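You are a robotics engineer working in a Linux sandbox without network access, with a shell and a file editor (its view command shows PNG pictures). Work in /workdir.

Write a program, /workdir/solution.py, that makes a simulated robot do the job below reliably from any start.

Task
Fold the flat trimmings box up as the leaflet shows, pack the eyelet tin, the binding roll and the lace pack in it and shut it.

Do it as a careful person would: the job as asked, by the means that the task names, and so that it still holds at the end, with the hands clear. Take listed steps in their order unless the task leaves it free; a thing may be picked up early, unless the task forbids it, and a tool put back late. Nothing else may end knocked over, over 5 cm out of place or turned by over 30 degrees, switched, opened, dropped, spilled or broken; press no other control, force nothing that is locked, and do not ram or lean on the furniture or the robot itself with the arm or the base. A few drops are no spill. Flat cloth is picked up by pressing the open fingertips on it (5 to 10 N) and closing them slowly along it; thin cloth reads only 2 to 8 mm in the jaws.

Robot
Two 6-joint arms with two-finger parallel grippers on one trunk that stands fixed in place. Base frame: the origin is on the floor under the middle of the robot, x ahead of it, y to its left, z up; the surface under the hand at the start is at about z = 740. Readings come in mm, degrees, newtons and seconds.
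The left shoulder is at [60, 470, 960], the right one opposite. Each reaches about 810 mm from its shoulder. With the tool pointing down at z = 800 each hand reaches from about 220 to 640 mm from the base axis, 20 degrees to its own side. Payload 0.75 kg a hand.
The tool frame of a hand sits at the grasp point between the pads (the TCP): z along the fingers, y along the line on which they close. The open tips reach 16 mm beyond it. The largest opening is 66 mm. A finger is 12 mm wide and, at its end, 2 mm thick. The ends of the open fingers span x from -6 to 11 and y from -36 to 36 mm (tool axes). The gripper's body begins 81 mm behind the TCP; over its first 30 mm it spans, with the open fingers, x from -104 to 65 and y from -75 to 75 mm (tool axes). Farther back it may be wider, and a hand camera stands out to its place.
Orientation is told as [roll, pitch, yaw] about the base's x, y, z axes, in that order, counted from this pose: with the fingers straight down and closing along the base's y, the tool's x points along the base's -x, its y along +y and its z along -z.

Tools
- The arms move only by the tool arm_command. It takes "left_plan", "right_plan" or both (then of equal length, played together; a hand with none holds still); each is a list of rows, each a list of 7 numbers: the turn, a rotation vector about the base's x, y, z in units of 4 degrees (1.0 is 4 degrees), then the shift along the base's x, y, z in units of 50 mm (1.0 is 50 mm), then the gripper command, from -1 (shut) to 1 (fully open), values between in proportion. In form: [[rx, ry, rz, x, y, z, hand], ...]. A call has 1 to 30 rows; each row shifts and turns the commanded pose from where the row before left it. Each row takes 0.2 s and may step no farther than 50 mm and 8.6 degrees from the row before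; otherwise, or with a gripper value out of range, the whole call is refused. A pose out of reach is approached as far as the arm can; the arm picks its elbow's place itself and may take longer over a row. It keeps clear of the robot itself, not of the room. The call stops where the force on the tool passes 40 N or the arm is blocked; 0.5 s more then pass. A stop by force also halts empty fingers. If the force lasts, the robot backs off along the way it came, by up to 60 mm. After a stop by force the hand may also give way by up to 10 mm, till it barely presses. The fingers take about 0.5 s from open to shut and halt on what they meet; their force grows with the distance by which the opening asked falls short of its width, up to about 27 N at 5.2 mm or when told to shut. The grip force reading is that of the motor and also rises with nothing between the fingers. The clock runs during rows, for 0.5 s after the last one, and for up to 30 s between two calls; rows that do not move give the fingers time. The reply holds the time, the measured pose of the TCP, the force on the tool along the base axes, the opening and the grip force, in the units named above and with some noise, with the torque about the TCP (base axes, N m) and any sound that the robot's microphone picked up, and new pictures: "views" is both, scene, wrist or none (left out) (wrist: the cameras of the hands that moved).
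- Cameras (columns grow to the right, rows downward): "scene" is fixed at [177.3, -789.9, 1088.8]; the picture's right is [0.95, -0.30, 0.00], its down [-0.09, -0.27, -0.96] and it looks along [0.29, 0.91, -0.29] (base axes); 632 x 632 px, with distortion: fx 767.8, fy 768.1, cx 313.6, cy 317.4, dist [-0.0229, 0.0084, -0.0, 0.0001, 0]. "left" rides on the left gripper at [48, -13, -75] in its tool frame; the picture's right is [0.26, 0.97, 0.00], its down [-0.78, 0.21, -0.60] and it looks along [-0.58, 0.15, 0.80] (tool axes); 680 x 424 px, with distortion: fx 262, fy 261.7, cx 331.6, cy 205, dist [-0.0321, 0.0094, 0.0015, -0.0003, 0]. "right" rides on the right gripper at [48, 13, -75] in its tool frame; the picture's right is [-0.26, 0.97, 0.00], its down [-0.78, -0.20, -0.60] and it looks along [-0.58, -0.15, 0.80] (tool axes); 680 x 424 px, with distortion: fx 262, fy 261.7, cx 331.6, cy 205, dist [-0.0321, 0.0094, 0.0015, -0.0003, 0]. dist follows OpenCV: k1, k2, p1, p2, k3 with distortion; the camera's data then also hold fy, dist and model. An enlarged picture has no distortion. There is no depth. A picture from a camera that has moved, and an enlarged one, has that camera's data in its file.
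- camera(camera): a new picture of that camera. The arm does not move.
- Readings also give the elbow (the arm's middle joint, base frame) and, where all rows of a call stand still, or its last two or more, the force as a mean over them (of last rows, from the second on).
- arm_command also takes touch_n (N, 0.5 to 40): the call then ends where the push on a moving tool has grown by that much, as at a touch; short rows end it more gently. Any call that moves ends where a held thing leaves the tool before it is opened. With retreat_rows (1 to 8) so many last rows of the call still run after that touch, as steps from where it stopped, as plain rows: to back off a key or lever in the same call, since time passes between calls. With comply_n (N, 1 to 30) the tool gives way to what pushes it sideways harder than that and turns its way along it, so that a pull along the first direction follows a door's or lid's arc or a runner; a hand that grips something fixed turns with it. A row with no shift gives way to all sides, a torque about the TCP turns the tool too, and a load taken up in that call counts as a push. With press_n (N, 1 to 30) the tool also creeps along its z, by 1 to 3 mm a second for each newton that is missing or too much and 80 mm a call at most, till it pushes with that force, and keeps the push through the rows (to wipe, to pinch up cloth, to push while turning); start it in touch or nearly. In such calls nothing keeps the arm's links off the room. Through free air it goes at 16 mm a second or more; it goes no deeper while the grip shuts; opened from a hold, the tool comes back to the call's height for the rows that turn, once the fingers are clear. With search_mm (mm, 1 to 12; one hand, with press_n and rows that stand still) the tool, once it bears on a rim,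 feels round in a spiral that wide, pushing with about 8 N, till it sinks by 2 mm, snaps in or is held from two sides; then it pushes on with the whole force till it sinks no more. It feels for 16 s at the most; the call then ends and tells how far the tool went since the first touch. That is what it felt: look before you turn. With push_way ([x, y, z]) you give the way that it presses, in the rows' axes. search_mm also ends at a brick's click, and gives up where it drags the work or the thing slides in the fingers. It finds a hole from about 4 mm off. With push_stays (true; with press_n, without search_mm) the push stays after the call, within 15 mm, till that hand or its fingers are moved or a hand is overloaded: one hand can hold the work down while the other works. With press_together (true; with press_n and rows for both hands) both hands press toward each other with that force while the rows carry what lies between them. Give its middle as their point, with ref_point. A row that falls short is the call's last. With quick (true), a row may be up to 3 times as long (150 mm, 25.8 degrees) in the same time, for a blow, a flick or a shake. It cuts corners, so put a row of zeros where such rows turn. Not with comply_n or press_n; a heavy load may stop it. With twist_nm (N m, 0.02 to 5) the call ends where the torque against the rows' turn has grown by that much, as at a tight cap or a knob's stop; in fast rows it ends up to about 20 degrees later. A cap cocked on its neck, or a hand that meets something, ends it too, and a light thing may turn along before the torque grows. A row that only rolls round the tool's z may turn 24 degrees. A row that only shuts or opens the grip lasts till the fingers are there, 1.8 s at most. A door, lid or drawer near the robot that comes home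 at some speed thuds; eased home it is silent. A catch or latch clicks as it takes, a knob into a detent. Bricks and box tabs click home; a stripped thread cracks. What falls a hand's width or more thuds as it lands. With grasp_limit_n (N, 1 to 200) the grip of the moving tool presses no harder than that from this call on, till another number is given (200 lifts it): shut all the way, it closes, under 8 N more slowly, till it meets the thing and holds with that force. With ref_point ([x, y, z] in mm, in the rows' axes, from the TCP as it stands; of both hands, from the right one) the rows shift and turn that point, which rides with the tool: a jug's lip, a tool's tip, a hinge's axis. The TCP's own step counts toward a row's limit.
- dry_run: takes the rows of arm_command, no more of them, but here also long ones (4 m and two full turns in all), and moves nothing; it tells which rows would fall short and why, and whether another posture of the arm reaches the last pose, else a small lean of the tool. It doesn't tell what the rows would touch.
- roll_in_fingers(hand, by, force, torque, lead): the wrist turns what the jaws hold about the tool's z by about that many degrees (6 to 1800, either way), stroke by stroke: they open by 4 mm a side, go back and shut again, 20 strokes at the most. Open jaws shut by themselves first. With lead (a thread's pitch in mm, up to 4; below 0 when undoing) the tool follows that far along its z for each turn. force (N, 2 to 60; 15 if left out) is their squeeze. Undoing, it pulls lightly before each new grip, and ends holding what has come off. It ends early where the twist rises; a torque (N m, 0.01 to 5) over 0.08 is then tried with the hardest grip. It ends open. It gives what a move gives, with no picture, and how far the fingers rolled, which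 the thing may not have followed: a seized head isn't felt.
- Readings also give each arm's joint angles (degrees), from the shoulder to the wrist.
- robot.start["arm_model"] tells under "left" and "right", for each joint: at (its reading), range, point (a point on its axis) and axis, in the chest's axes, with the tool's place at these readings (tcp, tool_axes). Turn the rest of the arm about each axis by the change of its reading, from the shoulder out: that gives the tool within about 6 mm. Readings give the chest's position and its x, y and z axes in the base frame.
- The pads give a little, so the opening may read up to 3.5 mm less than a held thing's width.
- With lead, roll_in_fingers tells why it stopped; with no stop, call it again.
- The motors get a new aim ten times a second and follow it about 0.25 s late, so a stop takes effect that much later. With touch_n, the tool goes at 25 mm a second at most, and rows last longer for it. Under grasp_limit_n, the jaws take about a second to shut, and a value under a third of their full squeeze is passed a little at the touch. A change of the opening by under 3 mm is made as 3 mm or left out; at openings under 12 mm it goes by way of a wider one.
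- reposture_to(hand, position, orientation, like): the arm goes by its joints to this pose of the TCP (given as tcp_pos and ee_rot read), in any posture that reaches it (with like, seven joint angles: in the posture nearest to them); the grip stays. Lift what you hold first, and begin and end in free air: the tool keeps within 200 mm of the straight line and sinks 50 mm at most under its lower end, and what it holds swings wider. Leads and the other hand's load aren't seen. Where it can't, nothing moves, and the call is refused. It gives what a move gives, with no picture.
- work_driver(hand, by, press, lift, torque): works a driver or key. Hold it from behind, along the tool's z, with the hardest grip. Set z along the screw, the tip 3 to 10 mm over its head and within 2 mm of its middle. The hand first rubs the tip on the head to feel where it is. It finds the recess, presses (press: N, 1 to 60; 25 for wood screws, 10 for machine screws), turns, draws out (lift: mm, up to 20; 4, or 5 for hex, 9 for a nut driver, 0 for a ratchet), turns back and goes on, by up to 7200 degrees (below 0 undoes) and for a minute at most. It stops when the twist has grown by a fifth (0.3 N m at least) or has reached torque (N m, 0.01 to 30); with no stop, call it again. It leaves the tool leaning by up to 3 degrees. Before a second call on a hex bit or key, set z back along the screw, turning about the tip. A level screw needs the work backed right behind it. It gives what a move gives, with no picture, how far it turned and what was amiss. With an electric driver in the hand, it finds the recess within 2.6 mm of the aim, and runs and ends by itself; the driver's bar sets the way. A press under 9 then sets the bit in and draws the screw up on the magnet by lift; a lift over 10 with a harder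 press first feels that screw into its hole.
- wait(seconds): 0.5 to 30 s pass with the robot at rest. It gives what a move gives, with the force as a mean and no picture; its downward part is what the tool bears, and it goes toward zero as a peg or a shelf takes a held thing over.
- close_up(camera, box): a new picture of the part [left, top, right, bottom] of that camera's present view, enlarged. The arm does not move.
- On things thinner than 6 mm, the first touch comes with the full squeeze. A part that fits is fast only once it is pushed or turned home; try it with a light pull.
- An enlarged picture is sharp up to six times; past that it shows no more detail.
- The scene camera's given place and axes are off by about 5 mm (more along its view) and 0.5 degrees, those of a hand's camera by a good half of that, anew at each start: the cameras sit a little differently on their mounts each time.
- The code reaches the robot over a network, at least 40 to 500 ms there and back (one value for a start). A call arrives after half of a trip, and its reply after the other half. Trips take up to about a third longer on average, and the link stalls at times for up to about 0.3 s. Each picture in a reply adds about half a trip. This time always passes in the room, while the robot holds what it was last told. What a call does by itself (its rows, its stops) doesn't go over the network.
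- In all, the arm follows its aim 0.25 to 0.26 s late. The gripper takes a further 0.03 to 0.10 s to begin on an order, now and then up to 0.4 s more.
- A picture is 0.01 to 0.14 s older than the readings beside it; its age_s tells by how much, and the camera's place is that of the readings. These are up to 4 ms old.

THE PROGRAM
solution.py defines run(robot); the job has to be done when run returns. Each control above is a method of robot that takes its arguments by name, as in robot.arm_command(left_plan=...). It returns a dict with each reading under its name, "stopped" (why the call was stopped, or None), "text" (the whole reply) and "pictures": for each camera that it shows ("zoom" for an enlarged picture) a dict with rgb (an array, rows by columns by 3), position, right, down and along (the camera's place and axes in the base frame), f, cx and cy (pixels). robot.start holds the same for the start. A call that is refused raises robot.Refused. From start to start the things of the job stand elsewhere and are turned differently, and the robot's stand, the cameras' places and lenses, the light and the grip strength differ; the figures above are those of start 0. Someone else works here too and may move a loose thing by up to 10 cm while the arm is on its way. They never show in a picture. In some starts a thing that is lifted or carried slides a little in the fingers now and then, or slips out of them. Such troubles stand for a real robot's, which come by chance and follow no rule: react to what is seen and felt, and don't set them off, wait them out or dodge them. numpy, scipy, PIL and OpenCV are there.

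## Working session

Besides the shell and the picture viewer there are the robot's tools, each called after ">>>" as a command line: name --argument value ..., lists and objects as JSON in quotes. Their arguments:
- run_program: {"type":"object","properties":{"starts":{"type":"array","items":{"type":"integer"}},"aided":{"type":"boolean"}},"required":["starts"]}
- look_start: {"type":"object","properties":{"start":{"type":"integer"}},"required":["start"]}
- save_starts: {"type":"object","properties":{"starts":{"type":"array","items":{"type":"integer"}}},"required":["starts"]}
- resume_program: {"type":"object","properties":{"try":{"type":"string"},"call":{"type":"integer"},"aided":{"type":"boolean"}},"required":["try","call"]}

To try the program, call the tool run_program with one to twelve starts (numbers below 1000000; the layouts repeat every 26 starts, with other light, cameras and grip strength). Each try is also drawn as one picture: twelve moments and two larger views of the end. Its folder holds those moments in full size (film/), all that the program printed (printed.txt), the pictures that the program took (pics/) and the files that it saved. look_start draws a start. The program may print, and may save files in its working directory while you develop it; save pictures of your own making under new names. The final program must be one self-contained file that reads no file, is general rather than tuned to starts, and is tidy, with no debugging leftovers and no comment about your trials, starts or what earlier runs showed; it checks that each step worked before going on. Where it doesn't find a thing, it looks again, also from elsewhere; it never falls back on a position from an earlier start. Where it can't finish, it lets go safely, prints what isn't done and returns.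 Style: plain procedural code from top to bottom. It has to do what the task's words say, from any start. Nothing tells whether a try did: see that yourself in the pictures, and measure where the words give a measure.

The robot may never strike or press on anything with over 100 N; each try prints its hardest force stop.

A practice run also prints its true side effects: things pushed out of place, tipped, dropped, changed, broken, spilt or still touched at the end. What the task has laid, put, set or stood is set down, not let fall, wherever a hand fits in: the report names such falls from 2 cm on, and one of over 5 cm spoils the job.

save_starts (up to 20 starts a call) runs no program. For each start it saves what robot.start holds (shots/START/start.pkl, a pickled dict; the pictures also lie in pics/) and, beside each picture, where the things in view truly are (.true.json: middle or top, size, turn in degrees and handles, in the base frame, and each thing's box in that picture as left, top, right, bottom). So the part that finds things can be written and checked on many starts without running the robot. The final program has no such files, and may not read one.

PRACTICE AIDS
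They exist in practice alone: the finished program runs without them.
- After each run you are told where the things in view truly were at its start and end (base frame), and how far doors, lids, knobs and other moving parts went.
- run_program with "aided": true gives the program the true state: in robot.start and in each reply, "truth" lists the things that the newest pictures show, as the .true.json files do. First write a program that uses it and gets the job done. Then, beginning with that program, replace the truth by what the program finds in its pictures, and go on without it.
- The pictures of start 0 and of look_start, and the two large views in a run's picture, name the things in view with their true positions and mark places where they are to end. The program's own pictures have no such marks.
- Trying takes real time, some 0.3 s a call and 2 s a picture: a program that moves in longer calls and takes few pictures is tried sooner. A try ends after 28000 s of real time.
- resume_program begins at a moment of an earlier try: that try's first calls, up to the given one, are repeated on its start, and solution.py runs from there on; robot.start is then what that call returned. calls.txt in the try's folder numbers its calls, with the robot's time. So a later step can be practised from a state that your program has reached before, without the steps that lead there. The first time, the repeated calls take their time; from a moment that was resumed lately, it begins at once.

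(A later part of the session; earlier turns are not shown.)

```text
truly, at the end (base frame, mm): flat trimmings box middle [419.0, -39.0, 741.0], turned 32.0 degrees; flat trimmings box inside top [418.0, -37.0, 743.0], turned 32.0 degrees; binding roll middle [371.0, -29.0, 751.0], turned -65.0 degrees; flat trimmings box left front ear middle [398.0, -129.0, 763.0], turned to 89.5 degrees (shut 90.0, open 0.0); flat trimmings box wall top middle [453.0, -95.0, 785.0], turned to 87.6 degrees (shut 90.0, open 0.0); flat trimmings box front wall middle [455.0, -98.0, 763.0], turned to 89.3 degrees (shut 90.0, open 0.0); flat trimmings box inner wall middle [451.0, -92.0, 764.0], turned to 91.5 degrees (shut 90.0, open 0.0); flat trimmings box lid flap middle [449.0, -88.0, 765.0], turned to 85.6 degrees (shut 90.0, open 0.0); flat trimmings box back wall middle [382.0, 21.0, 763.0], turned to 87.2 degrees (shut 90.0, open 0.0); flat trimmings box left side middle [341.0, -87.0, 763.0], turned to 89.6 degrees (shut 90.0, open 0.0); flat trimmings box left lid wing middle [344.0, -79.0, 767.0], turned to 97.3 degrees (shut 90.0, open 0.0); flat trimmings box right lid wing middle [489.0, 10.0, 767.0], turned to 96.3 degrees (shut 90.0, open 0.0); flat trimmings box lid middle [415.0, -33.0, 783.0], turned to 94.0 degrees (shut 90.0, open 0.0); flat trimmings box right side middle [497.0, 9.0, 763.0], turned to 89.6 degrees (shut 90.0, open 0.0)
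truly, parts that move: flat trimmings box left lid wing turns from 90 (shut) to 0 (open) degrees: 0 at the start, 0 to 167 on the way, 97.3 at the end; flat trimmings box lid flap turns from 90 (shut) to 0 (open) degrees: 0 at the start, 0 to 128.4 on the way, 85.6 at the end; flat trimmings box left side turns from 90 (shut) to 0 (open) degrees: 0 at the start, 0 to 146.4 on the way, 89.6 at the end; flat trimmings box lid turns from 90 (shut) to 0 (open) degrees: 0 at the start, -0.2 to 94 on the way, 94 at the end; flat trimmings box left front ear turns from 90 (shut) to 0 (open) degrees: -0 at the start, -27.9 to 150.4 on the way, 89.5 at the end; flat trimmings box left back ear turns from 90 (shut) to 0 (open) degrees: 0 at the start, -27.9 to 152.9 on the way, 89.3 at the end; flat trimmings box back wall turns from 90 (shut) to 0 (open) degrees: -0 at the start, -0.4 to 90.6 on the way, 87.2 at the end; flat trimmings box right lid wing turns from 90 (shut) to 0 (open) degrees: 0 at the start, 0 to 165.8 on the way, 96.3 at the end
The box is folded, packed and shut.

start 113: the program ran to its end; ended at 1608 s after 862 calls; force stops 0; side effects: none; picture: runs/112_start113/film.png
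truly, at the start (base frame, mm): flat trimmings box middle [427.0, 142.0, 741.0], turned 179.0 degrees; eyelet tin middle [509.0, 352.0, 748.0], turned 152.0 degrees; flat trimmings box inside top [427.0, 140.0, 743.0], turned 179.0 degrees; binding roll middle [628.0, 211.0, 748.0], turned 14.0 degrees; lace pack middle [460.0, -325.0, 748.0], turned -2.0 degrees; flat trimmings box right lid wing middle [321.0, -36.0, 741.0], turned to 0.0 degrees (shut 90.0, open 0.0); flat trimmings box inner wall middle [428.0, 282.0, 741.0], turned to 0.0 degrees (shut 90.0, open 0.0); flat trimmings box right back ear middle [313.0, 53.0, 741.0], turned to 0.0 degrees (shut 90.0, open 0.0); flat trimmings box right front ear middle [315.0, 236.0, 741.0], turned to -0.0 degrees (shut 90.0, open 0.0); flat trimmings box wall top middle [428.0, 257.0, 741.0], turned to -0.0 degrees (shut 90.0, open 0.0); flat trimmings box front wall middle [428.0, 233.0, 741.0], turned to -0.0 degrees (shut 90.0, open 0.0); flat trimmings box lid flap middle [424.0, -116.0, 741.0], turned to 0.0 degrees (shut 90.0, open 0.0); flat trimmings box lid middle [425.0, -34.0, 741.0], turned to 0.0 degrees (shut 90.0, open 0.0); flat trimmings box back wall middle [426.0, 51.0, 741.0], turned to -0.0 degrees (shut 90.0, open 0.0); flat trimmings box right side middle [313.0, 143.0, 741.0], turned to 0.0 degrees (shut 90.0, open 0.0); flat trimmings box left front ear middle [541.0, 233.0, 741.0], turned to -0.0 degrees (shut 90.0, open 0.0)
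truly, at the end (base frame, mm): flat trimmings box middle [424.0, 38.0, 741.0], turned 149.0 degrees; eyelet tin middle [471.0, 29.0, 751.0], turned 122.0 degrees; flat trimmings box inside top [424.0, 37.0, 743.0], turned 149.0 degrees; binding roll middle [396.0, 73.0, 751.0], turned -2.0 degrees; lace pack middle [420.0, 32.0, 751.0], turned -118.0 degrees; flat trimmings box right front ear middle [403.0, 128.0, 763.0], turned to 89.5 degrees (shut 90.0, open 0.0); flat trimmings box left back ear middle [448.0, -53.0, 763.0], turned to 89.3 degrees (shut 90.0, open 0.0); flat trimmings box wall top middle [458.0, 95.0, 785.0], turned to 86.9 degrees (shut 90.0, open 0.0); flat trimmings box back wall middle [388.0, -22.0, 763.0], turned to 87.0 degrees (shut 90.0, open 0.0); flat trimmings box lid flap middle [454.0, 88.0, 770.0], turned to 87.4 degrees (shut 90.0, open 0.0); flat trimmings box front wall middle [460.0, 98.0, 763.0], turned to 89.3 degrees (shut 90.0, open 0.0); flat trimmings box inner wall middle [456.0, 92.0, 764.0], turned to 92.1 degrees (shut 90.0, open 0.0); flat trimmings box right lid wing middle [350.0, 78.0, 770.0], turned to 99.0 degrees (shut 90.0, open 0.0); flat trimmings box right side middle [346.0, 86.0, 763.0], turned to 89.4 degrees (shut 90.0, open 0.0); flat trimmings box lid middle [421.0, 32.0, 786.0], turned to 91.9 degrees (shut 90.0, open 0.0); flat trimmings box left lid wing middle [495.0, -9.0, 770.0], turned to 95.9 degrees (shut 90.0, open 0.0)
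truly, parts that move: flat trimmings box right lid wing turns from 90 (shut) to 0 (open) degrees: 0 at the start, 0 to 171 on the way, 99 at the end; flat trimmings box inner wall turns from 90 (shut) to 0 (open) degrees: 0 at the start, -4.1 to 109.1 on the way, 92.1 at the end; flat trimmings box right back ear turns from 90 (shut) to 0 (open) degrees: 0 at the start, -27.9 to 140.2 on the way, 89.3 at the end; flat trimmings box right front ear turns from 90 (shut) to 0 (open) degrees: -0 at the start, -27.9 to 152.6 on the way, 89.5 at the end; flat trimmings box wall top turns from 90 (shut) to 0 (open) degrees: -0 at the start, -0 to 97.8 on the way, 86.9 at the end; flat trimmings box front wall turns from 90 (shut) to 0 (open) degrees: -0 at the start, -0.2 to 91.5 on the way, 89.3 at the end; flat trimmings box lid flap turns from 90 (shut) to 0 (open) degrees: 0 at the start, 0 to 133 on the way, 87.4 at the end; flat trimmings box lid turns from 90 (shut) to 0 (open) degrees: 0 at the start, -0.2 to 92.2 on the way, 91.9 at the end
The box is folded, packed and shut.

start 114: the program ran to its end; ended at 1631 s after 853 calls; force stops 0; side effects: none; picture: runs/112_start114/film.png
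truly, at the start (base frame, mm): flat trimmings box middle [420.0, 31.0, 741.0], turned -166.0 degrees; eyelet tin middle [458.0, 246.0, 748.0], turned 118.0 degrees; flat trimmings box inside top [420.0, 29.0, 743.0], turned -166.0 degrees; binding roll middle [609.0, 140.0, 748.0], turned -27.0 degrees; lace pack middle [509.0, -344.0, 748.0], turned 142.0 degrees; flat trimmings box right back ear middle [332.0, -83.0, 741.0], turned to 0.0 degrees (shut 90.0, open 0.0); flat trimmings box right lid wing middle [363.0, -167.0, 741.0], turned to 0.0 degrees (shut 90.0, open 0.0); flat trimmings box right front ear middle [288.0, 94.0, 741.0], turned to -0.0 degrees (shut 90.0, open 0.0); flat trimmings box wall top middle [392.0, 143.0, 741.0], turned to -0.0 degrees (shut 90.0, open 0.0); flat trimmings box front wall middle [398.0, 119.0, 741.0], turned to -0.0 degrees (shut 90.0, open 0.0); flat trimmings box inner wall middle [386.0, 167.0, 741.0], turned to 0.0 degrees (shut 90.0, open 0.0); flat trimmings box right side middle [310.0, 4.0, 741.0], turned to 0.0 degrees (shut 90.0, open 0.0); flat trimmings box back wall middle [441.0, -57.0, 741.0], turned to -0.0 degrees (shut 90.0, open 0.0); flat trimmings box lid middle [462.0, -140.0, 741.0], turned to 0.0 degrees (shut 90.0, open 0.0); flat trimmings box lid flap middle [481.0, -219.0, 741.0], turned to 0.0 degrees (shut 90.0, open 0.0); flat trimmings box left front ear middle [507.0, 148.0, 741.0], turned to -0.0 degrees (shut 90.0, open 0.0)
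truly, at the end (base frame, mm): flat trimmings box middle [413.0, 39.0, 741.0], turned 149.0 degrees; flat trimmings box inside top [412.0, 38.0, 743.0], turned 149.0 degrees; binding roll middle [385.0, 75.0, 751.0], turned -116.0 degrees; flat trimmings box right front ear middle [391.0, 129.0, 763.0], turned to 89.5 degrees (shut 90.0, open 0.0); flat trimmings box wall top middle [447.0, 96.0, 785.0], turned to 84.2 degrees (shut 90.0, open 0.0); flat trimmings box back wall middle [377.0, -21.0, 763.0], turned to 87.2 degrees (shut 90.0, open 0.0); flat trimmings box front wall middle [448.0, 99.0, 763.0], turned to 89.3 degrees (shut 90.0, open 0.0); flat trimmings box lid flap middle [442.0, 89.0, 766.0], turned to 86.3 degrees (shut 90.0, open 0.0); flat trimmings box inner wall middle [445.0, 93.0, 764.0], turned to 94.8 degrees (shut 90.0, open 0.0); flat trimmings box right lid wing middle [338.0, 78.0, 768.0], turned to 96.8 degrees (shut 90.0, open 0.0); flat trimmings box right side middle [334.0, 86.0, 763.0], turned to 89.4 degrees (shut 90.0, open 0.0); flat trimmings box lid middle [409.0, 33.0, 784.0], turned to 93.2 degrees (shut 90.0, open 0.0); flat trimmings box left side middle [492.0, -8.0, 763.0], turned to 90.3 degrees (shut 90.0, open 0.0); leaflet middle [770.0, -141.0, 873.0], turned -95.0 degrees
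truly, parts that move: flat trimmings box right back ear turns from 90 (shut) to 0 (open) degrees: 0 at the start, -27.9 to 148.3 on the way, 89.3 at the end; flat trimmings box right lid wing turns from 90 (shut) to 0 (open) degrees: 0 at the start, 0 to 166.9 on the way, 96.8 at the end; flat trimmings box right front ear turns from 90 (shut) to 0 (open) degrees: -0 at the start, -27.9 to 152.3 on the way, 89.5 at the end; flat trimmings box wall top turns from 90 (shut) to 0 (open) degrees: -0 at the start, -0 to 98.4 on the way, 84.2 at the end; flat trimmings box front wall turns from 90 (shut) to 0 (open) degrees: -0 at the start, -0.2 to 91.6 on the way, 89.3 at the end; flat trimmings box inner wall turns from 90 (shut) to 0 (open) degrees: 0 at the start, -5.4 to 109.9 on the way, 94.8 at the end; flat trimmings box right side turns from 90 (shut) to 0 (open) degrees: 0 at the start, 0 to 146.4 on the way, 89.4 at the end; flat trimmings box back wall turns from 90 (shut) to 0 (open) degrees: -0 at the start, -0.4 to 90.6 on the way, 87.2 at the end
pack the binding roll: the binding roll was missed
The box is folded, packed and shut.

start 120: the program ran to its end; ended at 1537 s after 776 calls; force stops 1, the hardest at 40 N; side effects: none; picture: runs/112_start120/film.png
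truly, at the start (base frame, mm): flat trimmings box middle [434.0, -75.0, 741.0], turned 139.0 degrees; eyelet tin middle [316.0, 248.0, 748.0], turned 164.0 degrees; flat trimmings box inside top [433.0, -77.0, 743.0], turned 139.0 degrees; binding roll middle [369.0, 155.0, 748.0], turned -23.0 degrees; lace pack middle [477.0, -354.0, 748.0], turned 124.0 degrees; flat trimmings box right front ear middle [410.0, 69.0, 741.0], turned to -0.0 degrees (shut 90.0, open 0.0); flat trimmings box right side middle [349.0, -1.0, 741.0], turned to 0.0 degrees (shut 90.0, open 0.0); flat trimmings box lid middle [317.0, -208.0, 741.0], turned to 0.0 degrees (shut 90.0, open 0.0); flat trimmings box right back ear middle [290.0, -69.0, 741.0], turned to 0.0 degrees (shut 90.0, open 0.0); flat trimmings box back wall middle [374.0, -144.0, 741.0], turned to -0.0 degrees (shut 90.0, open 0.0); flat trimmings box left lid wing middle [393.0, -278.0, 741.0], turned to 0.0 degrees (shut 90.0, open 0.0); flat trimmings box left back ear middle [459.0, -218.0, 741.0], turned to 0.0 degrees (shut 90.0, open 0.0); flat trimmings box front wall middle [494.0, -7.0, 741.0], turned to -0.0 degrees (shut 90.0, open 0.0); flat trimmings box wall top middle [510.0, 11.0, 741.0], turned to -0.0 degrees (shut 90.0, open 0.0); flat trimmings box lid flap middle [264.0, -269.0, 741.0], turned to 0.0 degrees (shut 90.0, open 0.0); flat trimmings box inner wall middle [526.0, 30.0, 741.0], turned to 0.0 degrees (shut 90.0, open 0.0)
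truly, at the end (base frame, mm): flat trimmings box middle [430.0, 39.0, 741.0], turned 149.0 degrees; eyelet tin middle [481.0, 31.0, 751.0], turned 147.0 degrees; flat trimmings box inside top [429.0, 37.0, 743.0], turned 149.0 degrees; binding roll middle [401.0, 76.0, 751.0], turned -51.0 degrees; flat trimmings box right front ear middle [409.0, 129.0, 763.0], turned to 89.5 degrees (shut 90.0, open 0.0); flat trimmings box wall top middle [464.0, 95.0, 785.0], turned to 87.8 degrees (shut 90.0, open 0.0); flat trimmings box left back ear middle [453.0, -53.0, 763.0], turned to 89.3 degrees (shut 90.0, open 0.0); flat trimmings box back wall middle [394.0, -21.0, 763.0], turned to 87.2 degrees (shut 90.0, open 0.0); flat trimmings box front wall middle [466.0, 98.0, 763.0], turned to 89.3 degrees (shut 90.0, open 0.0); flat trimmings box inner wall middle [462.0, 92.0, 764.0], turned to 91.2 degrees (shut 90.0, open 0.0); flat trimmings box right side middle [352.0, 86.0, 763.0], turned to 89.6 degrees (shut 90.0, open 0.0); flat trimmings box right lid wing middle [355.0, 79.0, 766.0], turned to 97.4 degrees (shut 90.0, open 0.0); flat trimmings box left lid wing middle [501.0, -10.0, 766.0], turned to 95.8 degrees (shut 90.0, open 0.0); flat trimmings box lid middle [426.0, 33.0, 782.0], turned to 94.7 degrees (shut 90.0, open 0.0); flat trimmings box left side middle [508.0, -9.0, 763.0], turned to 89.6 degrees (shut 90.0, open 0.0); flat trimmings box left front ear middle [519.0, 62.0, 763.0], turned to 89.5 degrees (shut 90.0, open 0.0)
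truly, parts that move: flat trimmings box right front ear turns from 90 (shut) to 0 (open) degrees: -0 at the start, -26.3 to 151.7 on the way, 89.5 at the end; flat trimmings box right side turns from 90 (shut) to 0 (open) degrees: 0 at the start, 0 to 145.4 on the way, 89.6 at the end; flat trimmings box lid turns from 90 (shut) to 0 (open) degrees: 0 at the start, -0.2 to 94.7 on the way, 94.7 at the end; flat trimmings box right back ear turns from 90 (shut) to 0 (open) degrees: 0 at the start, -26.3 to 151.9 on the way, 90 at the end; flat trimmings box back wall turns from 90 (shut) to 0 (open) degrees: -0 at the start, -0.3 to 90.6 on the way, 87.2 at the end; flat trimmings box left lid wing turns from 90 (shut) to 0 (open) degrees: 0 at the start, 0 to 163.4 on the way, 95.8 at the end; flat trimmings box left back ear turns from 90 (shut) to 0 (open) degrees: 0 at the start, -31.7 to 149 on the way, 89.3 at the end; flat trimmings box front wall turns from 90 (shut) to 0 (open) degrees: -0 at the start, -0.2 to 90.7 on the way, 89.3 at the end
fold the near side up: stopped in row 2 (left hand): the force on the tool passed its limit at 40 N (the readings are from after the stop); the commanded pose is now the measured one
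The box is folded, packed and shut.

start 121: the program ran to its end; ended at 1666 s after 863 calls; force stops 1, the hardest at 40 N; side effects: none; picture: runs/112_start121/film.png
truly, at the start (base frame, mm): flat trimmings box middle [450.0, 26.0, 741.0], turned 179.0 degrees; eyelet tin middle [584.0, 278.0, 748.0], turned -138.0 degrees; flat trimmings box inside top [450.0, 24.0, 743.0], turned 179.0 degrees; binding roll middle [480.0, 262.0, 748.0], turned 37.0 degrees; lace pack middle [459.0, -302.0, 748.0], turned 147.0 degrees; flat trimmings box right lid wing middle [344.0, -152.0, 741.0], turned to 0.0 degrees (shut 90.0, open 0.0); flat trimmings box lid middle [448.0, -151.0, 741.0], turned to -0.0 degrees (shut 90.0, open 0.0); flat trimmings box back wall middle [449.0, -65.0, 741.0], turned to -0.0 degrees (shut 90.0, open 0.0); flat trimmings box right back ear middle [336.0, -63.0, 741.0], turned to 0.0 degrees (shut 90.0, open 0.0); flat trimmings box lid flap middle [446.0, -232.0, 741.0], turned to 0.0 degrees (shut 90.0, open 0.0); flat trimmings box left lid wing middle [551.0, -155.0, 741.0], turned to 0.0 degrees (shut 90.0, open 0.0); flat trimmings box right side middle [337.0, 27.0, 741.0], turned to 0.0 degrees (shut 90.0, open 0.0); flat trimmings box left back ear middle [562.0, -66.0, 741.0], turned to 0.0 degrees (shut 90.0, open 0.0); flat trimmings box inner wall middle [452.0, 166.0, 741.0], turned to 0.0 degrees (shut 90.0, open 0.0); flat trimmings box left side middle [563.0, 24.0, 741.0], turned to 0.0 degrees (shut 90.0, open 0.0); flat trimmings box wall top middle [452.0, 141.0, 741.0], turned to -0.0 degrees (shut 90.0, open 0.0)
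truly, at the end (base frame, mm): flat trimmings box middle [419.0, 41.0, 741.0], turned 149.0 degrees; eyelet tin middle [471.0, 30.0, 751.0], turned 178.0 degrees; flat trimmings box inside top [418.0, 40.0, 743.0], turned 149.0 degrees; binding roll middle [390.0, 78.0, 751.0], turned -54.0 degrees; flat trimmings box wall top middle [452.0, 98.0, 785.0], turned to 84.2 degrees (shut 90.0, open 0.0); flat trimmings box left back ear middle [443.0, -50.0, 763.0], turned to 89.3 degrees (shut 90.0, open 0.0); flat trimmings box back wall middle [383.0, -19.0, 763.0], turned to 87.2 degrees (shut 90.0, open 0.0); flat trimmings box front wall middle [454.0, 101.0, 763.0], turned to 89.3 degrees (shut 90.0, open 0.0); flat trimmings box inner wall middle [451.0, 95.0, 764.0], turned to 94.8 degrees (shut 90.0, open 0.0); flat trimmings box lid flap middle [448.0, 91.0, 764.0], turned to 85.3 degrees (shut 90.0, open 0.0); flat trimmings box right side middle [340.0, 88.0, 763.0], turned to 89.5 degrees (shut 90.0, open 0.0); flat trimmings box right lid wing middle [343.0, 81.0, 767.0], turned to 94.4 degrees (shut 90.0, open 0.0); flat trimmings box left lid wing middle [490.0, -6.0, 767.0], turned to 95.9 degrees (shut 90.0, open 0.0); flat trimmings box lid middle [415.0, 35.0, 783.0], turned to 94.3 degrees (shut 90.0, open 0.0); flat trimmings box left side middle [497.0, -6.0, 763.0], turned to 89.8 degrees (shut 90.0, open 0.0); leaflet middle [716.0, -166.0, 873.0], turned -93.0 degrees
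truly, parts that move: flat trimmings box right lid wing turns from 90 (shut) to 0 (open) degrees: 0 at the start, -0.1 to 163.2 on the way, 94.4 at the end; flat trimmings box lid turns from 90 (shut) to 0 (open) degrees: -0 at the start, -0.2 to 94.3 on the way, 94.3 at the end; flat trimmings box back wall turns from 90 (shut) to 0 (open) degrees: -0 at the start, -0.4 to 90.6 on the way, 87.2 at the end; flat trimmings box right back ear turns from 90 (shut) to 0 (open) degrees: 0 at the start, -27.9 to 149.3 on the way, 90.1 at the end; flat trimmings box lid flap turns from 90 (shut) to 0 (open) degrees: 0 at the start, 0 to 128.1 on the way, 85.3 at the end; flat trimmings box left lid wing turns from 90 (shut) to 0 (open) degrees: 0 at the start, 0 to 165.6 on the way, 95.9 at the end; flat trimmings box right side turns from 90 (shut) to 0 (open) degrees: 0 at the start, 0 to 146.4 on the way, 89.5 at the end; flat trimmings box left back ear turns from 90 (shut) to 0 (open) degrees: 0 at the start, -71.4 to 153.5 on the way, 89.3 at the end
lock the front wall: stopped in row 9 (right hand): the force on the tool passed its limit at 40 N (the readings are from after the stop); the commanded pose is now the measured one
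The box is folded, packed and shut.

start 126: the program ran to its end; ended at 1717 s after 801 calls; force stops 0; side effects: none; picture: runs/112_start126/film.png
truly, at the start (base frame, mm): flat trimmings box middle [459.0, 76.0, 741.0], turned -175.0 degrees; eyelet tin middle [377.0, 329.0, 748.0], turned 141.0 degrees; flat trimmings box inside top [459.0, 74.0, 743.0], turned -175.0 degrees; binding roll middle [656.0, 232.0, 748.0], turned 47.0 degrees; lace pack middle [418.0, -289.0, 748.0], turned 178.0 degrees; flat trimmings box right lid wing middle [370.0, -111.0, 741.0], turned to 0.0 degrees (shut 90.0, open 0.0); flat trimmings box right back ear middle [353.0, -23.0, 741.0], turned to 0.0 degrees (shut 90.0, open 0.0); flat trimmings box lid middle [473.0, -100.0, 741.0], turned to -0.0 degrees (shut 90.0, open 0.0); flat trimmings box lid flap middle [479.0, -181.0, 741.0], turned to 0.0 degrees (shut 90.0, open 0.0); flat trimmings box back wall middle [466.0, -15.0, 741.0], turned to -0.0 degrees (shut 90.0, open 0.0); flat trimmings box right side middle [346.0, 67.0, 741.0], turned to 0.0 degrees (shut 90.0, open 0.0); flat trimmings box inner wall middle [448.0, 215.0, 741.0], turned to 0.0 degrees (shut 90.0, open 0.0); flat trimmings box wall top middle [449.0, 191.0, 741.0], turned to -0.0 degrees (shut 90.0, open 0.0); flat trimmings box right front ear middle [339.0, 159.0, 741.0], turned to -0.0 degrees (shut 90.0, open 0.0); flat trimmings box front wall middle [451.0, 166.0, 741.0], turned to -0.0 degrees (shut 90.0, open 0.0); flat trimmings box left lid wing middle [576.0, -95.0, 741.0], turned to 0.0 degrees (shut 90.0, open 0.0)
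truly, at the end (base frame, mm): flat trimmings box middle [419.0, 41.0, 741.0], turned 149.0 degrees; flat trimmings box inside top [418.0, 39.0, 743.0], turned 149.0 degrees; binding roll middle [393.0, 77.0, 751.0], turned 46.0 degrees; flat trimmings box right front ear middle [397.0, 130.0, 763.0], turned to 89.5 degrees (shut 90.0, open 0.0); flat trimmings box wall top middle [452.0, 98.0, 785.0], turned to 83.8 degrees (shut 90.0, open 0.0); flat trimmings box front wall middle [454.0, 101.0, 763.0], turned to 89.3 degrees (shut 90.0, open 0.0); flat trimmings box back wall middle [383.0, -20.0, 763.0], turned to 87.3 degrees (shut 90.0, open 0.0); flat trimmings box inner wall middle [450.0, 94.0, 764.0], turned to 95.2 degrees (shut 90.0, open 0.0); flat trimmings box right side middle [340.0, 87.0, 763.0], turned to 89.6 degrees (shut 90.0, open 0.0); flat trimmings box right lid wing middle [343.0, 80.0, 766.0], turned to 97.4 degrees (shut 90.0, open 0.0); flat trimmings box lid middle [415.0, 35.0, 782.0], turned to 94.9 degrees (shut 90.0, open 0.0); flat trimmings box left side middle [498.0, -6.0, 763.0], turned to 90.1 degrees (shut 90.0, open 0.0); leaflet middle [760.0, -69.0, 873.0], turned -103.0 degrees
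truly, parts that move: flat trimmings box right lid wing turns from 90 (shut) to 0 (open) degrees: 0 at the start, 0 to 167.5 on the way, 97.4 at the end; flat trimmings box right back ear turns from 90 (shut) to 0 (open) degrees: 0 at the start, -27.9 to 147.3 on the way, 89.5 at the end; flat trimmings box lid turns from 90 (shut) to 0 (open) degrees: -0 at the start, -0.4 to 94.9 on the way, 94.9 at the end; flat trimmings box lid flap turns from 90 (shut) to 0 (open) degrees: 0 at the start, 0 to 120.6 on the way, 84.7 at the end; flat trimmings box back wall turns from 90 (shut) to 0 (open) degrees: -0 at the start, -0.4 to 90.6 on the way, 87.3 at the end; flat trimmings box right side turns from 90 (shut) to 0 (open) degrees: 0 at the start, 0 to 146.5 on the way, 89.6 at the end; flat trimmings box inner wall turns from 90 (shut) to 0 (open) degrees: 0 at the start, -6.9 to 109.4 on the way, 95.2 at the end; flat trimmings box wall top turns from 90 (shut) to 0 (open) degrees: -0 at the start, -0 to 104.7 on the way, 83.8 at the end
The box is folded, packed and shut.

start 138: the program ran to its end; ended at 1621 s after 800 calls; force stops 0; side effects: none; picture: runs/112_start138/film.png
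truly, at the start (base frame, mm): flat trimmings box middle [448.0, 152.0, 741.0], turned -176.0 degrees; eyelet tin middle [513.0, 417.0, 748.0], turned 45.0 degrees; flat trimmings box inside top [448.0, 151.0, 743.0], turned -176.0 degrees; binding roll middle [417.0, 370.0, 748.0], turned 169.0 degrees; lace pack middle [659.0, -201.0, 748.0], turned 55.0 degrees; flat trimmings box right lid wing middle [358.0, -33.0, 741.0], turned to 0.0 degrees (shut 90.0, open 0.0); flat trimmings box right back ear middle [342.0, 55.0, 741.0], turned to 0.0 degrees (shut 90.0, open 0.0); flat trimmings box lid middle [460.0, -23.0, 741.0], turned to -0.0 degrees (shut 90.0, open 0.0); flat trimmings box back wall middle [454.0, 62.0, 741.0], turned to -0.0 degrees (shut 90.0, open 0.0); flat trimmings box right side middle [335.0, 144.0, 741.0], turned to 0.0 degrees (shut 90.0, open 0.0); flat trimmings box lid flap middle [466.0, -104.0, 741.0], turned to 0.0 degrees (shut 90.0, open 0.0); flat trimmings box right front ear middle [329.0, 237.0, 741.0], turned to -0.0 degrees (shut 90.0, open 0.0); flat trimmings box left lid wing middle [563.0, -19.0, 741.0], turned to 0.0 degrees (shut 90.0, open 0.0); flat trimmings box inner wall middle [438.0, 292.0, 741.0], turned to 0.0 degrees (shut 90.0, open 0.0); flat trimmings box wall top middle [440.0, 268.0, 741.0], turned to -0.0 degrees (shut 90.0, open 0.0); flat trimmings box left back ear middle [567.0, 71.0, 741.0], turned to 0.0 degrees (shut 90.0, open 0.0)
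truly, at the end (base frame, mm): flat trimmings box middle [421.0, 30.0, 741.0], turned 149.0 degrees; eyelet tin middle [475.0, 20.0, 751.0], turned 14.0 degrees; flat trimmings box inside top [421.0, 29.0, 743.0], turned 149.0 degrees; binding roll middle [392.0, 67.0, 751.0], turned 169.0 degrees; lace pack middle [414.0, 18.0, 751.0], turned 63.0 degrees; flat trimmings box right front ear middle [400.0, 120.0, 763.0], turned to 89.5 degrees (shut 90.0, open 0.0); flat trimmings box left back ear middle [445.0, -61.0, 763.0], turned to 89.5 degrees (shut 90.0, open 0.0); flat trimmings box wall top middle [455.0, 87.0, 785.0], turned to 87.1 degrees (shut 90.0, open 0.0); flat trimmings box back wall middle [386.0, -30.0, 763.0], turned to 87.3 degrees (shut 90.0, open 0.0); flat trimmings box front wall middle [457.0, 90.0, 763.0], turned to 89.3 degrees (shut 90.0, open 0.0); flat trimmings box inner wall middle [453.0, 84.0, 764.0], turned to 91.9 degrees (shut 90.0, open 0.0); flat trimmings box right side middle [343.0, 77.0, 763.0], turned to 89.9 degrees (shut 90.0, open 0.0); flat trimmings box right lid wing middle [347.0, 69.0, 766.0], turned to 99.7 degrees (shut 90.0, open 0.0); flat trimmings box lid middle [418.0, 24.0, 782.0], turned to 94.7 degrees (shut 90.0, open 0.0); flat trimmings box left lid wing middle [492.0, -17.0, 766.0], turned to 97.9 degrees (shut 90.0, open 0.0); flat trimmings box left side middle [500.0, -16.0, 763.0], turned to 90.5 degrees (shut 90.0, open 0.0)
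truly, parts that move: flat trimmings box right lid wing turns from 90 (shut) to 0 (open) degrees: 0 at the start, 0 to 171.3 on the way, 99.7 at the end; flat trimmings box right back ear turns from 90 (shut) to 0 (open) degrees: 0 at the start, -38.1 to 156.8 on the way, 89.3 at the end; flat trimmings box lid turns from 90 (shut) to 0 (open) degrees: -0 at the start, -0.5 to 94.7 on the way, 94.7 at the end; flat trimmings box back wall turns from 90 (shut) to 0 (open) degrees: -0 at the start, -0.6 to 90.7 on the way, 87.3 at the end; flat trimmings box right side turns from 90 (shut) to 0 (open) degrees: 0 at the start, 0 to 148.9 on the way, 89.9 at the end; flat trimmings box lid flap turns from 90 (shut) to 0 (open) degrees: 0 at the start, 0 to 130.8 on the way, 84.9 at the end; flat trimmings box right front ear turns from 90 (shut) to 0 (open) degrees: -0 at the start, -38.2 to 149.8 on the way, 89.5 at the end; flat trimmings box left lid wing turns from 90 (shut) to 0 (open) degrees: 0 at the start, 0 to 168.4 on the way, 97.9 at the end
The box is folded, packed and shut.
```

```bash
cd /workdir/runs; ls 112_start105 112_start105/film; for s in 105 106 108 109 110 111 113 114 120 121 126 138; do echo $s $(ls 112_start$s/pics | wc -l) $(cat 112_start$s/printed.txt | tr '\n' '|' | cut -c1-250); done; ls 112_start105/pics | tail -30
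```

```text
112_start105:
calls.txt
film
film.png
pics
printed.txt
solution.py

112_start105/film:
00_0s.png
01_55s.png
02_128s.png
03_181s.png
04_285s.png
05_427s.png
06_668s.png
07_786s.png
08_974s.png
09_1183s.png
10_1454s.png
11_1762s.png
105 332 pack the eyelet tin: stopped in row 5 (left hand): the held thing left the tool; the commanded pose is now the measured one|The box is folded, packed and shut.|
106 282 The box is folded, packed and shut.|
108 300 The box is folded, packed and shut.|
109 320 The box is folded, packed and shut.|
110 288 fold the near side up: stopped in row 2 (left hand): the force on the tool passed its limit at 40 N (the readings are from after the stop); the commanded pose is now the measured one|The box is folded, packed and shut.|
111 284 The box is folded, packed and shut.|
113 314 The box is folded, packed and shut.|
114 318 pack the binding roll: the binding roll was missed|The box is folded, packed and shut.|
120 292 fold the near side up: stopped in row 2 (left hand): the force on the tool passed its limit at 40 N (the readings are from after the stop); the commanded pose is now the measured one|The box is folded, packed and shut.|
121 324 lock the front wall: stopped in row 9 (right hand): the force on the tool passed its limit at 40 N (the readings are from after the stop); the commanded pose is now the measured one|The box is folded, packed and shut.|
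126 290 The box is folded, packed and shut.|
138 286 The box is folded, packed and shut.|
829_zoom.json
829_zoom.png
830_zoom.json
830_zoom.png
832_left.json
832_left.png
852_zoom.json
852_zoom.png
853_zoom.json
853_zoom.png
854_zoom.json
854_zoom.png
858_right.json
858_right.png
881_zoom.json
881_zoom.png
882_zoom.json
882_zoom.png
883_zoom.json
883_zoom.png
903_zoom.json
903_zoom.png
904_zoom.json
904_zoom.png
933_zoom.json
933_zoom.png
934_zoom.json
934_zoom.png
935_zoom.json
935_zoom.png
```

View /workdir/runs/112_start105/film.png

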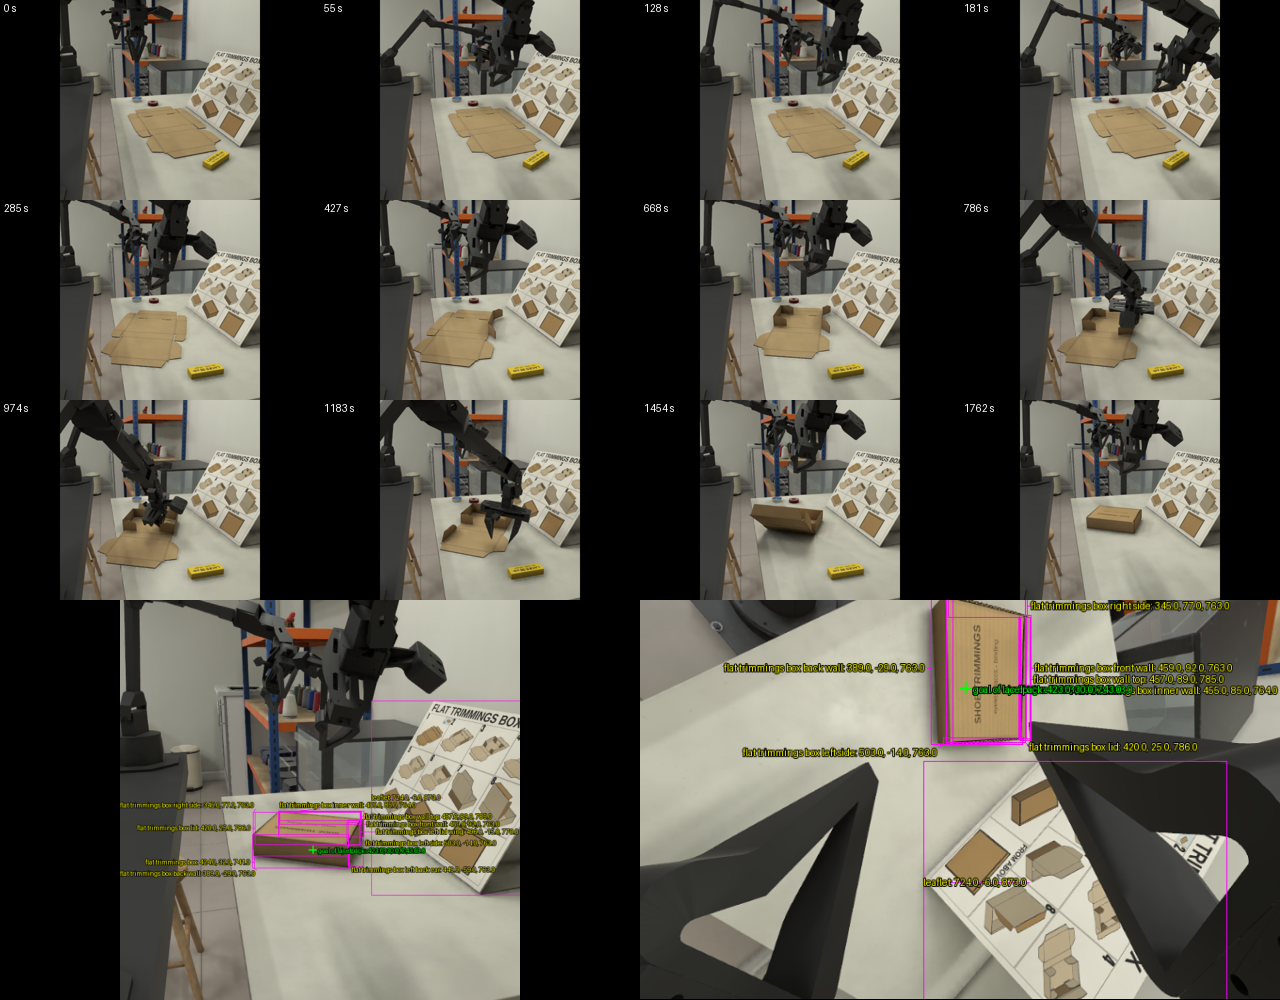

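```bash
cd /workdir/runs; sed -n '/^def shut/,$p' ../dev/p7_run.py | head -5; tail -120 112_start106/calls.txt | cut -c1-110 | grep -n "close_up\|camera" | head -40; cat ../dev/p7_run.py | sed -n 120,230p
```

```text
def shut_box():
    def is_tucked():
        return angle("back wall") > 80 and angle("back wall") + angle("lid") > 160

    def is_flush():
10:654 1290.0 s close_up
11:655 1290.3 s close_up
12:656 1290.5 s close_up
14:658 1296.3 s camera
37:681 1331.1 s close_up
38:682 1331.4 s close_up
39:683 1331.7 s close_up
41:685 1337.5 s camera
63:707 1373.7 s close_up
64:708 1374.0 s close_up
65:709 1374.2 s close_up
87:731 1418.1 s close_up
88:732 1418.3 s close_up
118:762 1474.3 s close_up
119:763 1474.5 s close_up
120:764 1474.8 s close_up

    guesses = [dict(zip(FRONT, angles)) for angles in
               ((0, 0, 0), (0, 14, 0), (0, 20, 15), (0, 40, 5), (0, 40, 28), (25, 35, 20), (48, 25, 14), (50, 45, 25), (51, 55, 55), (89, 88, 92))]
    repeat("lock the front wall", lambda: S.clicks and angle("front wall") > 80,
           step, lambda: see(guesses=guesses), tries=10)
    S.est = folded(S.est, {"front wall": 89, "wall top": 88, "inner wall": 92, "near front ear": 90, "far front ear": 90})
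    S.hidden = {"inner wall", "near front ear", "far front ear"}
    S.fixed = {*FRONT, *S.hidden}


def fold_lid():
    lid, front = lid_hand(), front_hand()
    fold_up("near wing", FOR_LID, 88, 161, (0, 0), [front, lid], [(30, 200, 0), (30, 200, 90), (50, 210, 90)])
    fold_up("far wing", FOR_LID, 88, 161, (15, 15), [lid, front], [(-15, 150, 0), (-15, 150, 90), (-30, 130, 90)])
    fold_up("flap", FOR_LID, 50, 113, (20, 20), [lid, front], [(0, 155, 90), (0, 135, 90), (0, 155, 0)])


def lift_lid():
    def step():
        move_box(FOR_PACKING, slack=2)
        if angle("back wall") + angle("lid") < 14:
            start_back_wall()
        else:
            push_back_wall()

    see("near back ear", "far back ear")
    fold_ears(76)
    move_box(FOR_PACKING)
    guesses = [{"back wall": back, "lid": lid} for back, lid in ((19, 1), (38, 2), (3, 20), (15, 15), (10, 42), (8, 58), (25, 40), (40, 28))]
    repeat("raise the back wall", lambda: angle("back wall") > 30, step, lambda: see("back wall", "lid", guesses=guesses), tries=5)


def pack_things():
    def look(name):
        see()
        if name not in note_things(S.views):
            find_thing(name)

    move_box(FOR_STEEP_LID if angle("back wall") + angle("lid") > 62 else FOR_PACKING, slack=2)
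    note_things(overview())
    for _ in range(3):
        for name in WIDTH:
            repeat(f"pack the {name}", lambda: is_packed(name), lambda: pack(name), lambda: look(name), tries=5)
    if not all(is_packed(name) for name in WIDTH):
        raise Trouble("the things don't stay in their places")
    S.packed = True


def shut_box():
    def is_tucked():
        return angle("back wall") > 80 and angle("back wall") + angle("lid") > 160

    def is_flush():
        slack = 4 if len(presses) < 2 else 8  # the creases may lift a lid a little, however often it is pressed
        flush, ajar = [overlap(S.views, folded(S.est, {"lid": total - angle("back wall")})) for total in (179.5, 179.5 - slack)]
        note("flush", flush - ajar)  #dev
        return flush > ajar

    def step():
        if is_tucked():
            presses.append(angle("lid"))
            press_lid()
            return
        move_box(FOR_PACKING, slack=2)
        if angle("back wall") < 28:
            push_back_wall()
        else:
            shut_lid()

    presses = []
    guesses = [{"back wall": back, "lid": lid, "flap": flap} for back, lid, flap in
               ((42, 0, 60), (15, 60, 60), (48, 15, 60), (50, 35, 65), (55, 50, 70), (70, 65, 70), (86, 82, 90), (87, 93, 87))]
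    repeat("shut the lid", lambda: is_tucked() and is_flush(), step, lambda: see("back wall", "lid", guesses=guesses), tries=7)


def find_everything():
    for camera in CAMERAS:
        learn_camera(camera, S.robot.start["pictures"][camera])
    for h in HANDS:
        go_home(h)
    views = find_blank()
    S.front, *S.ends = find_table(views)
    note_things(views)
    note("table", S.front, S.ends, S.things)  #dev
    for name in WIDTH:
        if name not in S.things:
            find_thing(name)


def run(robot):
    vars(S).update(robot=robot, reply=robot.start, clicks=0, mirror=1, held=None, packed=False, lens={}, things={}, tried={name: [] for name in WIDTH}, fixed=set(), hidden=set(), lost=set(),
                   idle=set(HANDS), command={}, goal={}, bias={}, gap=dict.fromkeys(HANDS, 66))
    S.est = {"box": np.array([440.0, -57, 0]), **{name: np.zeros(1) for name in FOLDS},
             **{h + " joints": np.zeros(6) for h in HANDS}, **{camera + " camera": np.zeros(6) for camera in CAMERAS}}
    steps = [("finding the blank and the things", find_everything), ("the sides", fold_sides), ("the ears", fold_ears),
             ("the front wall", lock_front), ("the lid's flaps", fold_lid), ("the back wall", lift_lid),
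             ("packing", pack_things), ("shutting", shut_box)]
    first = begin(robot)  #dev
    for index, (_, step) in enumerate(steps):
        if not first <= index <= LAST: continue  #dev
        S.stage = index  #dev
        try:
            step()
        except Trouble as trouble:
            let_go()
            print(f"Stopped: {trouble}. Not done: {', '.join(what for what, _ in steps[index:])}.")
            note("GAVE UP", trouble)  #dev
            return
    print("The box is folded, packed and shut.")
```

```bash
cd /workdir && cat > dev/chk.py <<'E'
import glob, os, sys, cv2, numpy as np
run, starts = sys.argv[1], sys.argv[2:]
tiles = []
for s in starts:
    files = sorted(glob.glob(f'runs/{run}_start{s}/pics/*_zoom.png'), key=lambda f: int(os.path.basename(f).split('_')[0]))
    groups = []
    for f in files:
        n = int(os.path.basename(f).split('_')[0])
        if groups and n == groups[-1][-1][0] + 1: groups[-1].append((n, f))
        else: groups.append([(n, f)])
    triples = [g for g in groups if len(g) == 3]
    row = []
    for g in (triples[-2], triples[-1]):
        for n, f in g[1:] if g is triples[-2] else g[:1]:
            im = cv2.imread(f); k = 300 / max(im.shape[:2]); im = cv2.resize(im, None, fx=k, fy=k, interpolation=cv2.INTER_AREA)
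            t = np.zeros((260, 300, 3), np.uint8); im = im[:260]; t[:im.shape[0], :im.shape[1]] = im
            cv2.putText(t, f'{s}:{n}', (4, 16), 0, 0.55, (0, 255, 255), 2); row.append(t)
    tiles.append(np.hstack(row))
if len(tiles) % 2: tiles.append(tiles[0] * 0)
cv2.imwrite('chk.png', np.vstack([np.hstack(tiles[i:i + 2]) for i in range(0, len(tiles), 2)]))
E
python3 dev/chk.py 112 105 106 108 109 110 111 113 114 120 121 126 138; grep -n "held thing\|thud" runs/112_start105/calls.txt | head; sed -n 1,220p dev/p6_pack.py
```

```text
# ---------------------------------------------------------------- moving the things

def outline_of(name, place):
    """Spheres (x, y, z, radius) that hold a thing at a place (x, y, turn)."""
    spread = np.linspace(-1, 1, 5) * (PACK_LENGTH - WIDTH[PACK] + 8) / 2 if name == PACK else [0]
    return np.array([(*(place[:2] + s * rz(place[2])[:2, 0]), TABLE + 8, WIDTH[name] / 2 + (name == PACK)) for s in spread])


def others_than(name):
    return np.concatenate([outline_of(other, S.things[other]) for other in S.things if other != name] + [[[0, 0, 0, 0]]])


def is_inside(p):
    u, v, _ = in_box(np.r_[p[:2], TABLE])
    return abs(u) < 88 and abs(v) < 66


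def route(place, target):
    """The stops (x, y, lift) on a thing's way: low over the table and round the lid, high only over the box's wall."""
    stops = [(place, 28), (target, 28)]
    if is_inside(target) and not is_inside(place):
        (_, v, _), (u_end, v_end, _) = in_box(np.r_[place[:2], 0]), in_box(np.r_[target[:2], 0])
        detour = [at(u_end, -125)] if v < -100 else [at(185, min(v, 260)), at(185, 130)] * int(v > 130) + [at(148, v_end)]
        stops = [(place, 28), *[(p, 28) for p in detour], (detour[-1], 54), (target, 54)]
    return np.array([(*p[:2], lift) for p, lift in [(place, CARD * is_inside(place)), *stops, (target, CARD * is_inside(target))]])


def carrying(stops, R, gap, swivel):
    """The hand's poses at these stops; it has done its turn before it crosses the wall."""
    z = 3.5 + corner_rise(R) + abs(R[2, 1]) * gap / 2
    offset = np.r_[R[:2, 2] * (10 - z), TABLE + z]
    lengths = np.cumsum(np.r_[0, norm(np.diff(stops[:, :2], axis=0), axis=1)])
    turns = [rz(swivel * t) for t in np.clip(lengths / (lengths[max(2, len(stops) - 4)] + 1e-6), 0, 1)]
    return [(p + T @ offset, T @ R) for p, T in zip(stops, turns)]


def finely(path, step=50, swivel=30):
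    """A path of poses with more poses in between; its turns are about the vertical."""
    poses = path[:1]
    for (a, A), (b, B) in zip(path, path[1:]):
        spin = turn_between(A, B)
        poses += [(a + (b - a) * t, turn(*spin * t) @ A) for t in np.linspace(0, 1, int(max(norm(b - a) / step, norm(spin) / swivel)) + 2)[1:]]
    return poses


def finger_edges(p, R, gap):
    """Small spheres along the outer edges of the tapering fingers."""
    depth = np.arange(4, 80, 7.0)
    edge = np.c_[1 + 0.15 * depth, gap / 2 - 3 + 0.28 * depth, -depth]
    points = np.concatenate([edge * [x, y, 1] for x in (1, -1) for y in (1, -1)])
    return np.c_[points @ R.T + p, np.full(len(points), 6)]


def over_table(h, p, R):
    """How well the hand keeps within the table's ends, beyond which other furniture may stand."""
    _, y, _, radius = balls(h, p, R, 66)[:-4].T
    return min((y - radius).min() - S.ends[0], S.ends[1] - (y + radius).max()) / 4 + 5


def plan_grasp(name, target, closings):
    """The best way to take a thing to a target, where the fingers are to close along one of those azimuths.

    A lean of the hand that has failed counts less. Returns the score, the hand, its axes and opening at the thing and its turn on the way."""
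    place = S.things[name]
    h, stops = "left" if (place[1] + target[1]) > 0 else "right", route(place, target)
    card = box_points(FINE_COVER)
    tops = [(x + r * part * cos(a), y + r * part * sin(a), z + 11)
            for x, y, z, r in others_than(name) for part in (0.3, 0.65, 1) for a in range(0, 360, 12)]
    obstacles = KDTree(np.r_[card[card[:, 2] > TABLE + 8], tops])

    def clearance(p, R, gap):
        hand = np.r_[finger_edges(p, R, gap), balls(h, p, R, gap)[8:]]
        return (obstacles.query(hand[:, :3])[0] - hand[:, 3]).min() - 3

    def grasp(along, flip, start, end):
        e, skew = rz(start)[:, 0], abs(cos(start - place[2])) if name == PACK else 0
        gap = min(66, WIDTH[name] + (10 if is_inside(place) else 20) + 25 * skew)
        return grip(e, 0, np.cross(UP, e), along, flip), gap, wrap(end - start)

    def score(*option):
        R, gap, swivel = grasp(*option)
        path = carrying(stops, R, gap, swivel)
        worst = min(room(h, *path[1]), room(h, *path[-2]), over_table(h, *path[0]), over_table(h, *path[-1]))
        if worst < -3:
            return worst - 100
        way_there = finely(path[1:])
        jump = abs(np.diff([joints_for(h, *x)[5] for x in way_there])).max()
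        worst = min(worst, 90 - jump, *[room(h, *x) for x in way_there], clearance(*path[0], gap))
        if worst < -3:
            return worst - 50
        return min(3, worst, *[clearance(*x, WIDTH[name] + 7) for x in way_there]) - 1.5 * S.tried[name].count(option[0])

    if name == PACK:
        options = [(along, flip, place[2] + side + skew, end) for skew in (0, 12, -12, 24, -24) for along in (0, 10, 20, 25, 30, 38)
                   for side in (90, -90) for flip in (1, -1) for end in closings]
    else:
        options = [(along, flip, end + swivel, end) for along in (0, 10, 20, 30, 38) for swivel in sorted(range(-150, 151, 15), key=abs)
                   for flip in (1, -1) for end in closings]
    option = choose(options, score, 3)
    note("grasp", name, option, score(*option))  #dev
    return score(*option), h, *grasp(*option)


def pick_up(name, target, closings):
    """Takes a thing, after a last look at it from just above; tells the hand and its path to the target."""
    for _ in range(4):
        _, h, R, gap, swivel = plan_grasp(name, target, closings)
        before = S.things[name]
        travel(h, carrying(route(before, target), R, gap, swivel)[0][0] - 75 * R[:, 2], R, 66, height=850)
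        found = sight(full_view(h), name, CARD * is_inside(before))
        note("hover", name, before, found, S.truth.get(name, {}).get("centre"))  #dev
        if found is None:
            find_thing(name)
            continue
        S.things[name] = found
        if norm(found[:2] - before[:2]) < 10 and (name != PACK or abs(sin(found[2] - before[2])) < 0.12):
            break
    else:
        raise Trouble(f"the {name} doesn't stay put")
    S.tried[name].append(round(np.degrees(np.arccos(-R[2, 2]))))
    (p, _), *path = carrying(route(found, target), R, gap, swivel)
    move(h, (p + 22 * UP, R, gap), step=15)
    settle(h)
    glide(h, p)
    if pose(h)[0][2] > p[2] + 5:
        raise Trouble(f"a finger has come down on the {name}")
    S.held = h
    move(h, fingers(0), STAY, STAY, STAY, grasp_limit_n=16)
    note("took", name, opening(h), pose(h)[0] - p)  #dev
    if abs(opening(h) - WIDTH[name] + 1) > 5:
        raise Trouble(f"the {name} was missed")
    return h, path


def lower(h, p, shifts):
    """Sets what is held down at p; where it catches on the way, it tries again with these shifts. Tells the shift."""
    bias = S.bias[h]
    for shift in (ZERO, *shifts):
        S.bias[h] = bias
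        move(h, (pose(h)[0] + 15 * UP,) if shift.any() else STAY, (p + shift + 12 * UP,), step=6)
        glide(h, p + shift)
        if pose(h)[0][2] < p[2] + 6:
            break
    move(h, pushing(-2 * UP), STAY)
    return shift


def bring(name, target, closings):
    """Carries a thing to a target and sets it down."""
    h, (lifted, *on_the_way, above, (down, R)) = pick_up(name, target, closings)
    move(h, lifted, step=6)
    for poses in (on_the_way, [above]):
        if poses:
            move(h, *poses, step=15)
            settle(h)
    inward = unit((at(0, 0) - down) * [1, 1, 0])
    shift = lower(h, down, (4 * R[:, 1], -4 * R[:, 1]) if name == PACK else (6 * inward, 12 * inward))
    note("set", name, opening(h), pose(h)[0] - down, shift)  #dev
    if abs(opening(h) - WIDTH[name]) > 8:
        raise Trouble(f"the {name} has slipped out")
    S.held, S.tried[name], S.things[name] = None, [], np.r_[(target + shift)[:2], azimuth(R[:, 1]) + 90]
    move(h, fingers(WIDTH[name] + 7), STAY, pushing(ZERO), (pose(h)[0] + 60 * UP,), step=8, grasp_limit_n=200)


def work_area(first):
    """Points of the table that the box covers at this station, at the later ones and on the way to them."""
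    flat = np.concatenate(list(COVER.values()))
    points, box = [], S.est["box"]
    for index, place in list(enumerate(stations()))[first:FOR_STEEP_LID]:
        if index >= FOR_LID:
            flat = flat[flat[:, 1] > -90]
        shift = np.r_[place[:2] - box[:2], wrap(place[2] - box[2])]
        points += [flat @ box_axes(box + shift * t).T + [*(box + shift * t)[:2], TABLE] for t in np.linspace(0.15, 1, 4)]
        box = place
    return np.concatenate(points)


def put_aside(name, area):
    """Sets a thing on the nearest free spot of its side of the table, within easy reach."""
    place = S.things[name]
    h, blocked = "left" if place[1] > 0 else "right", np.r_[area, box_points()]

    def cost(spot):
        outline = outline_of(name, spot)
        margin = min(outline[:, 0].min() - S.front, outline[:, 1].min() - S.ends[0], S.ends[1] - outline[:, 1].max()) - outline[0, 3]
        shortfall = max(0, 52 - apart(outline, blocked), 35 - apart(outline, others_than(name)), 2 * (20 - margin))
        return 30 * shortfall + norm(spot[:2] - place[:2]) + max(0, spot[0] - 480)

    yaws = (0, 45 * SIDE[h], -45 * SIDE[h]) if name == PACK else (0,)
    spots = [np.array([x, y * SIDE[h], yaw]) for x in range(330, 561, 15) for y in range(200, 451, 15) for yaw in yaws]
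    spot = min(spots, key=cost)
    note("aside", name, place, spot, cost(spot))  #dev
    bring(name, spot, [spot[2] + 90, spot[2] - 90] if name == PACK else range(-180, 180, 45))
    find_thing(name)


def slot(name):
    """A thing's place in the box. The pack lies in line with the right arm, so that the hand can lean along it."""
    if S.mirror > 0:
        return at(*{TIN: (35, 23), ROLL: (-35, 23), PACK: (0, -25)}[name])
    return at(*{TIN: (47, -18), ROLL: (-47, -18), PACK: (0, 12)}[name])


def across_pack():
    return azimuth(way(0, 1) if S.mirror > 0 else way(1, 0))


def is_packed(name):
    """Whether a thing lies in its place, clear of where the lid's wings come down."""
    place = S.things[name]
    askew = name == PACK and abs(cos(place[2] - across_pack())) > 0.35
    return norm(place[:2] - slot(name)[:2]) < 14 and abs(in_box(place)[0]) < 55 and not askew


def pack(name):
    skews = [0] if name == PACK else [90, 70, -70, 55, -55, 40, -40]
    closings = [across_pack() + skew + side for skew in skews for side in (0, 180)]
    if plan_grasp(name, slot(name), closings)[0] < -1.5 and not is_inside(S.things[name]):
        put_aside(name, box_points())
    bring(name, slot(name), closings)
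```

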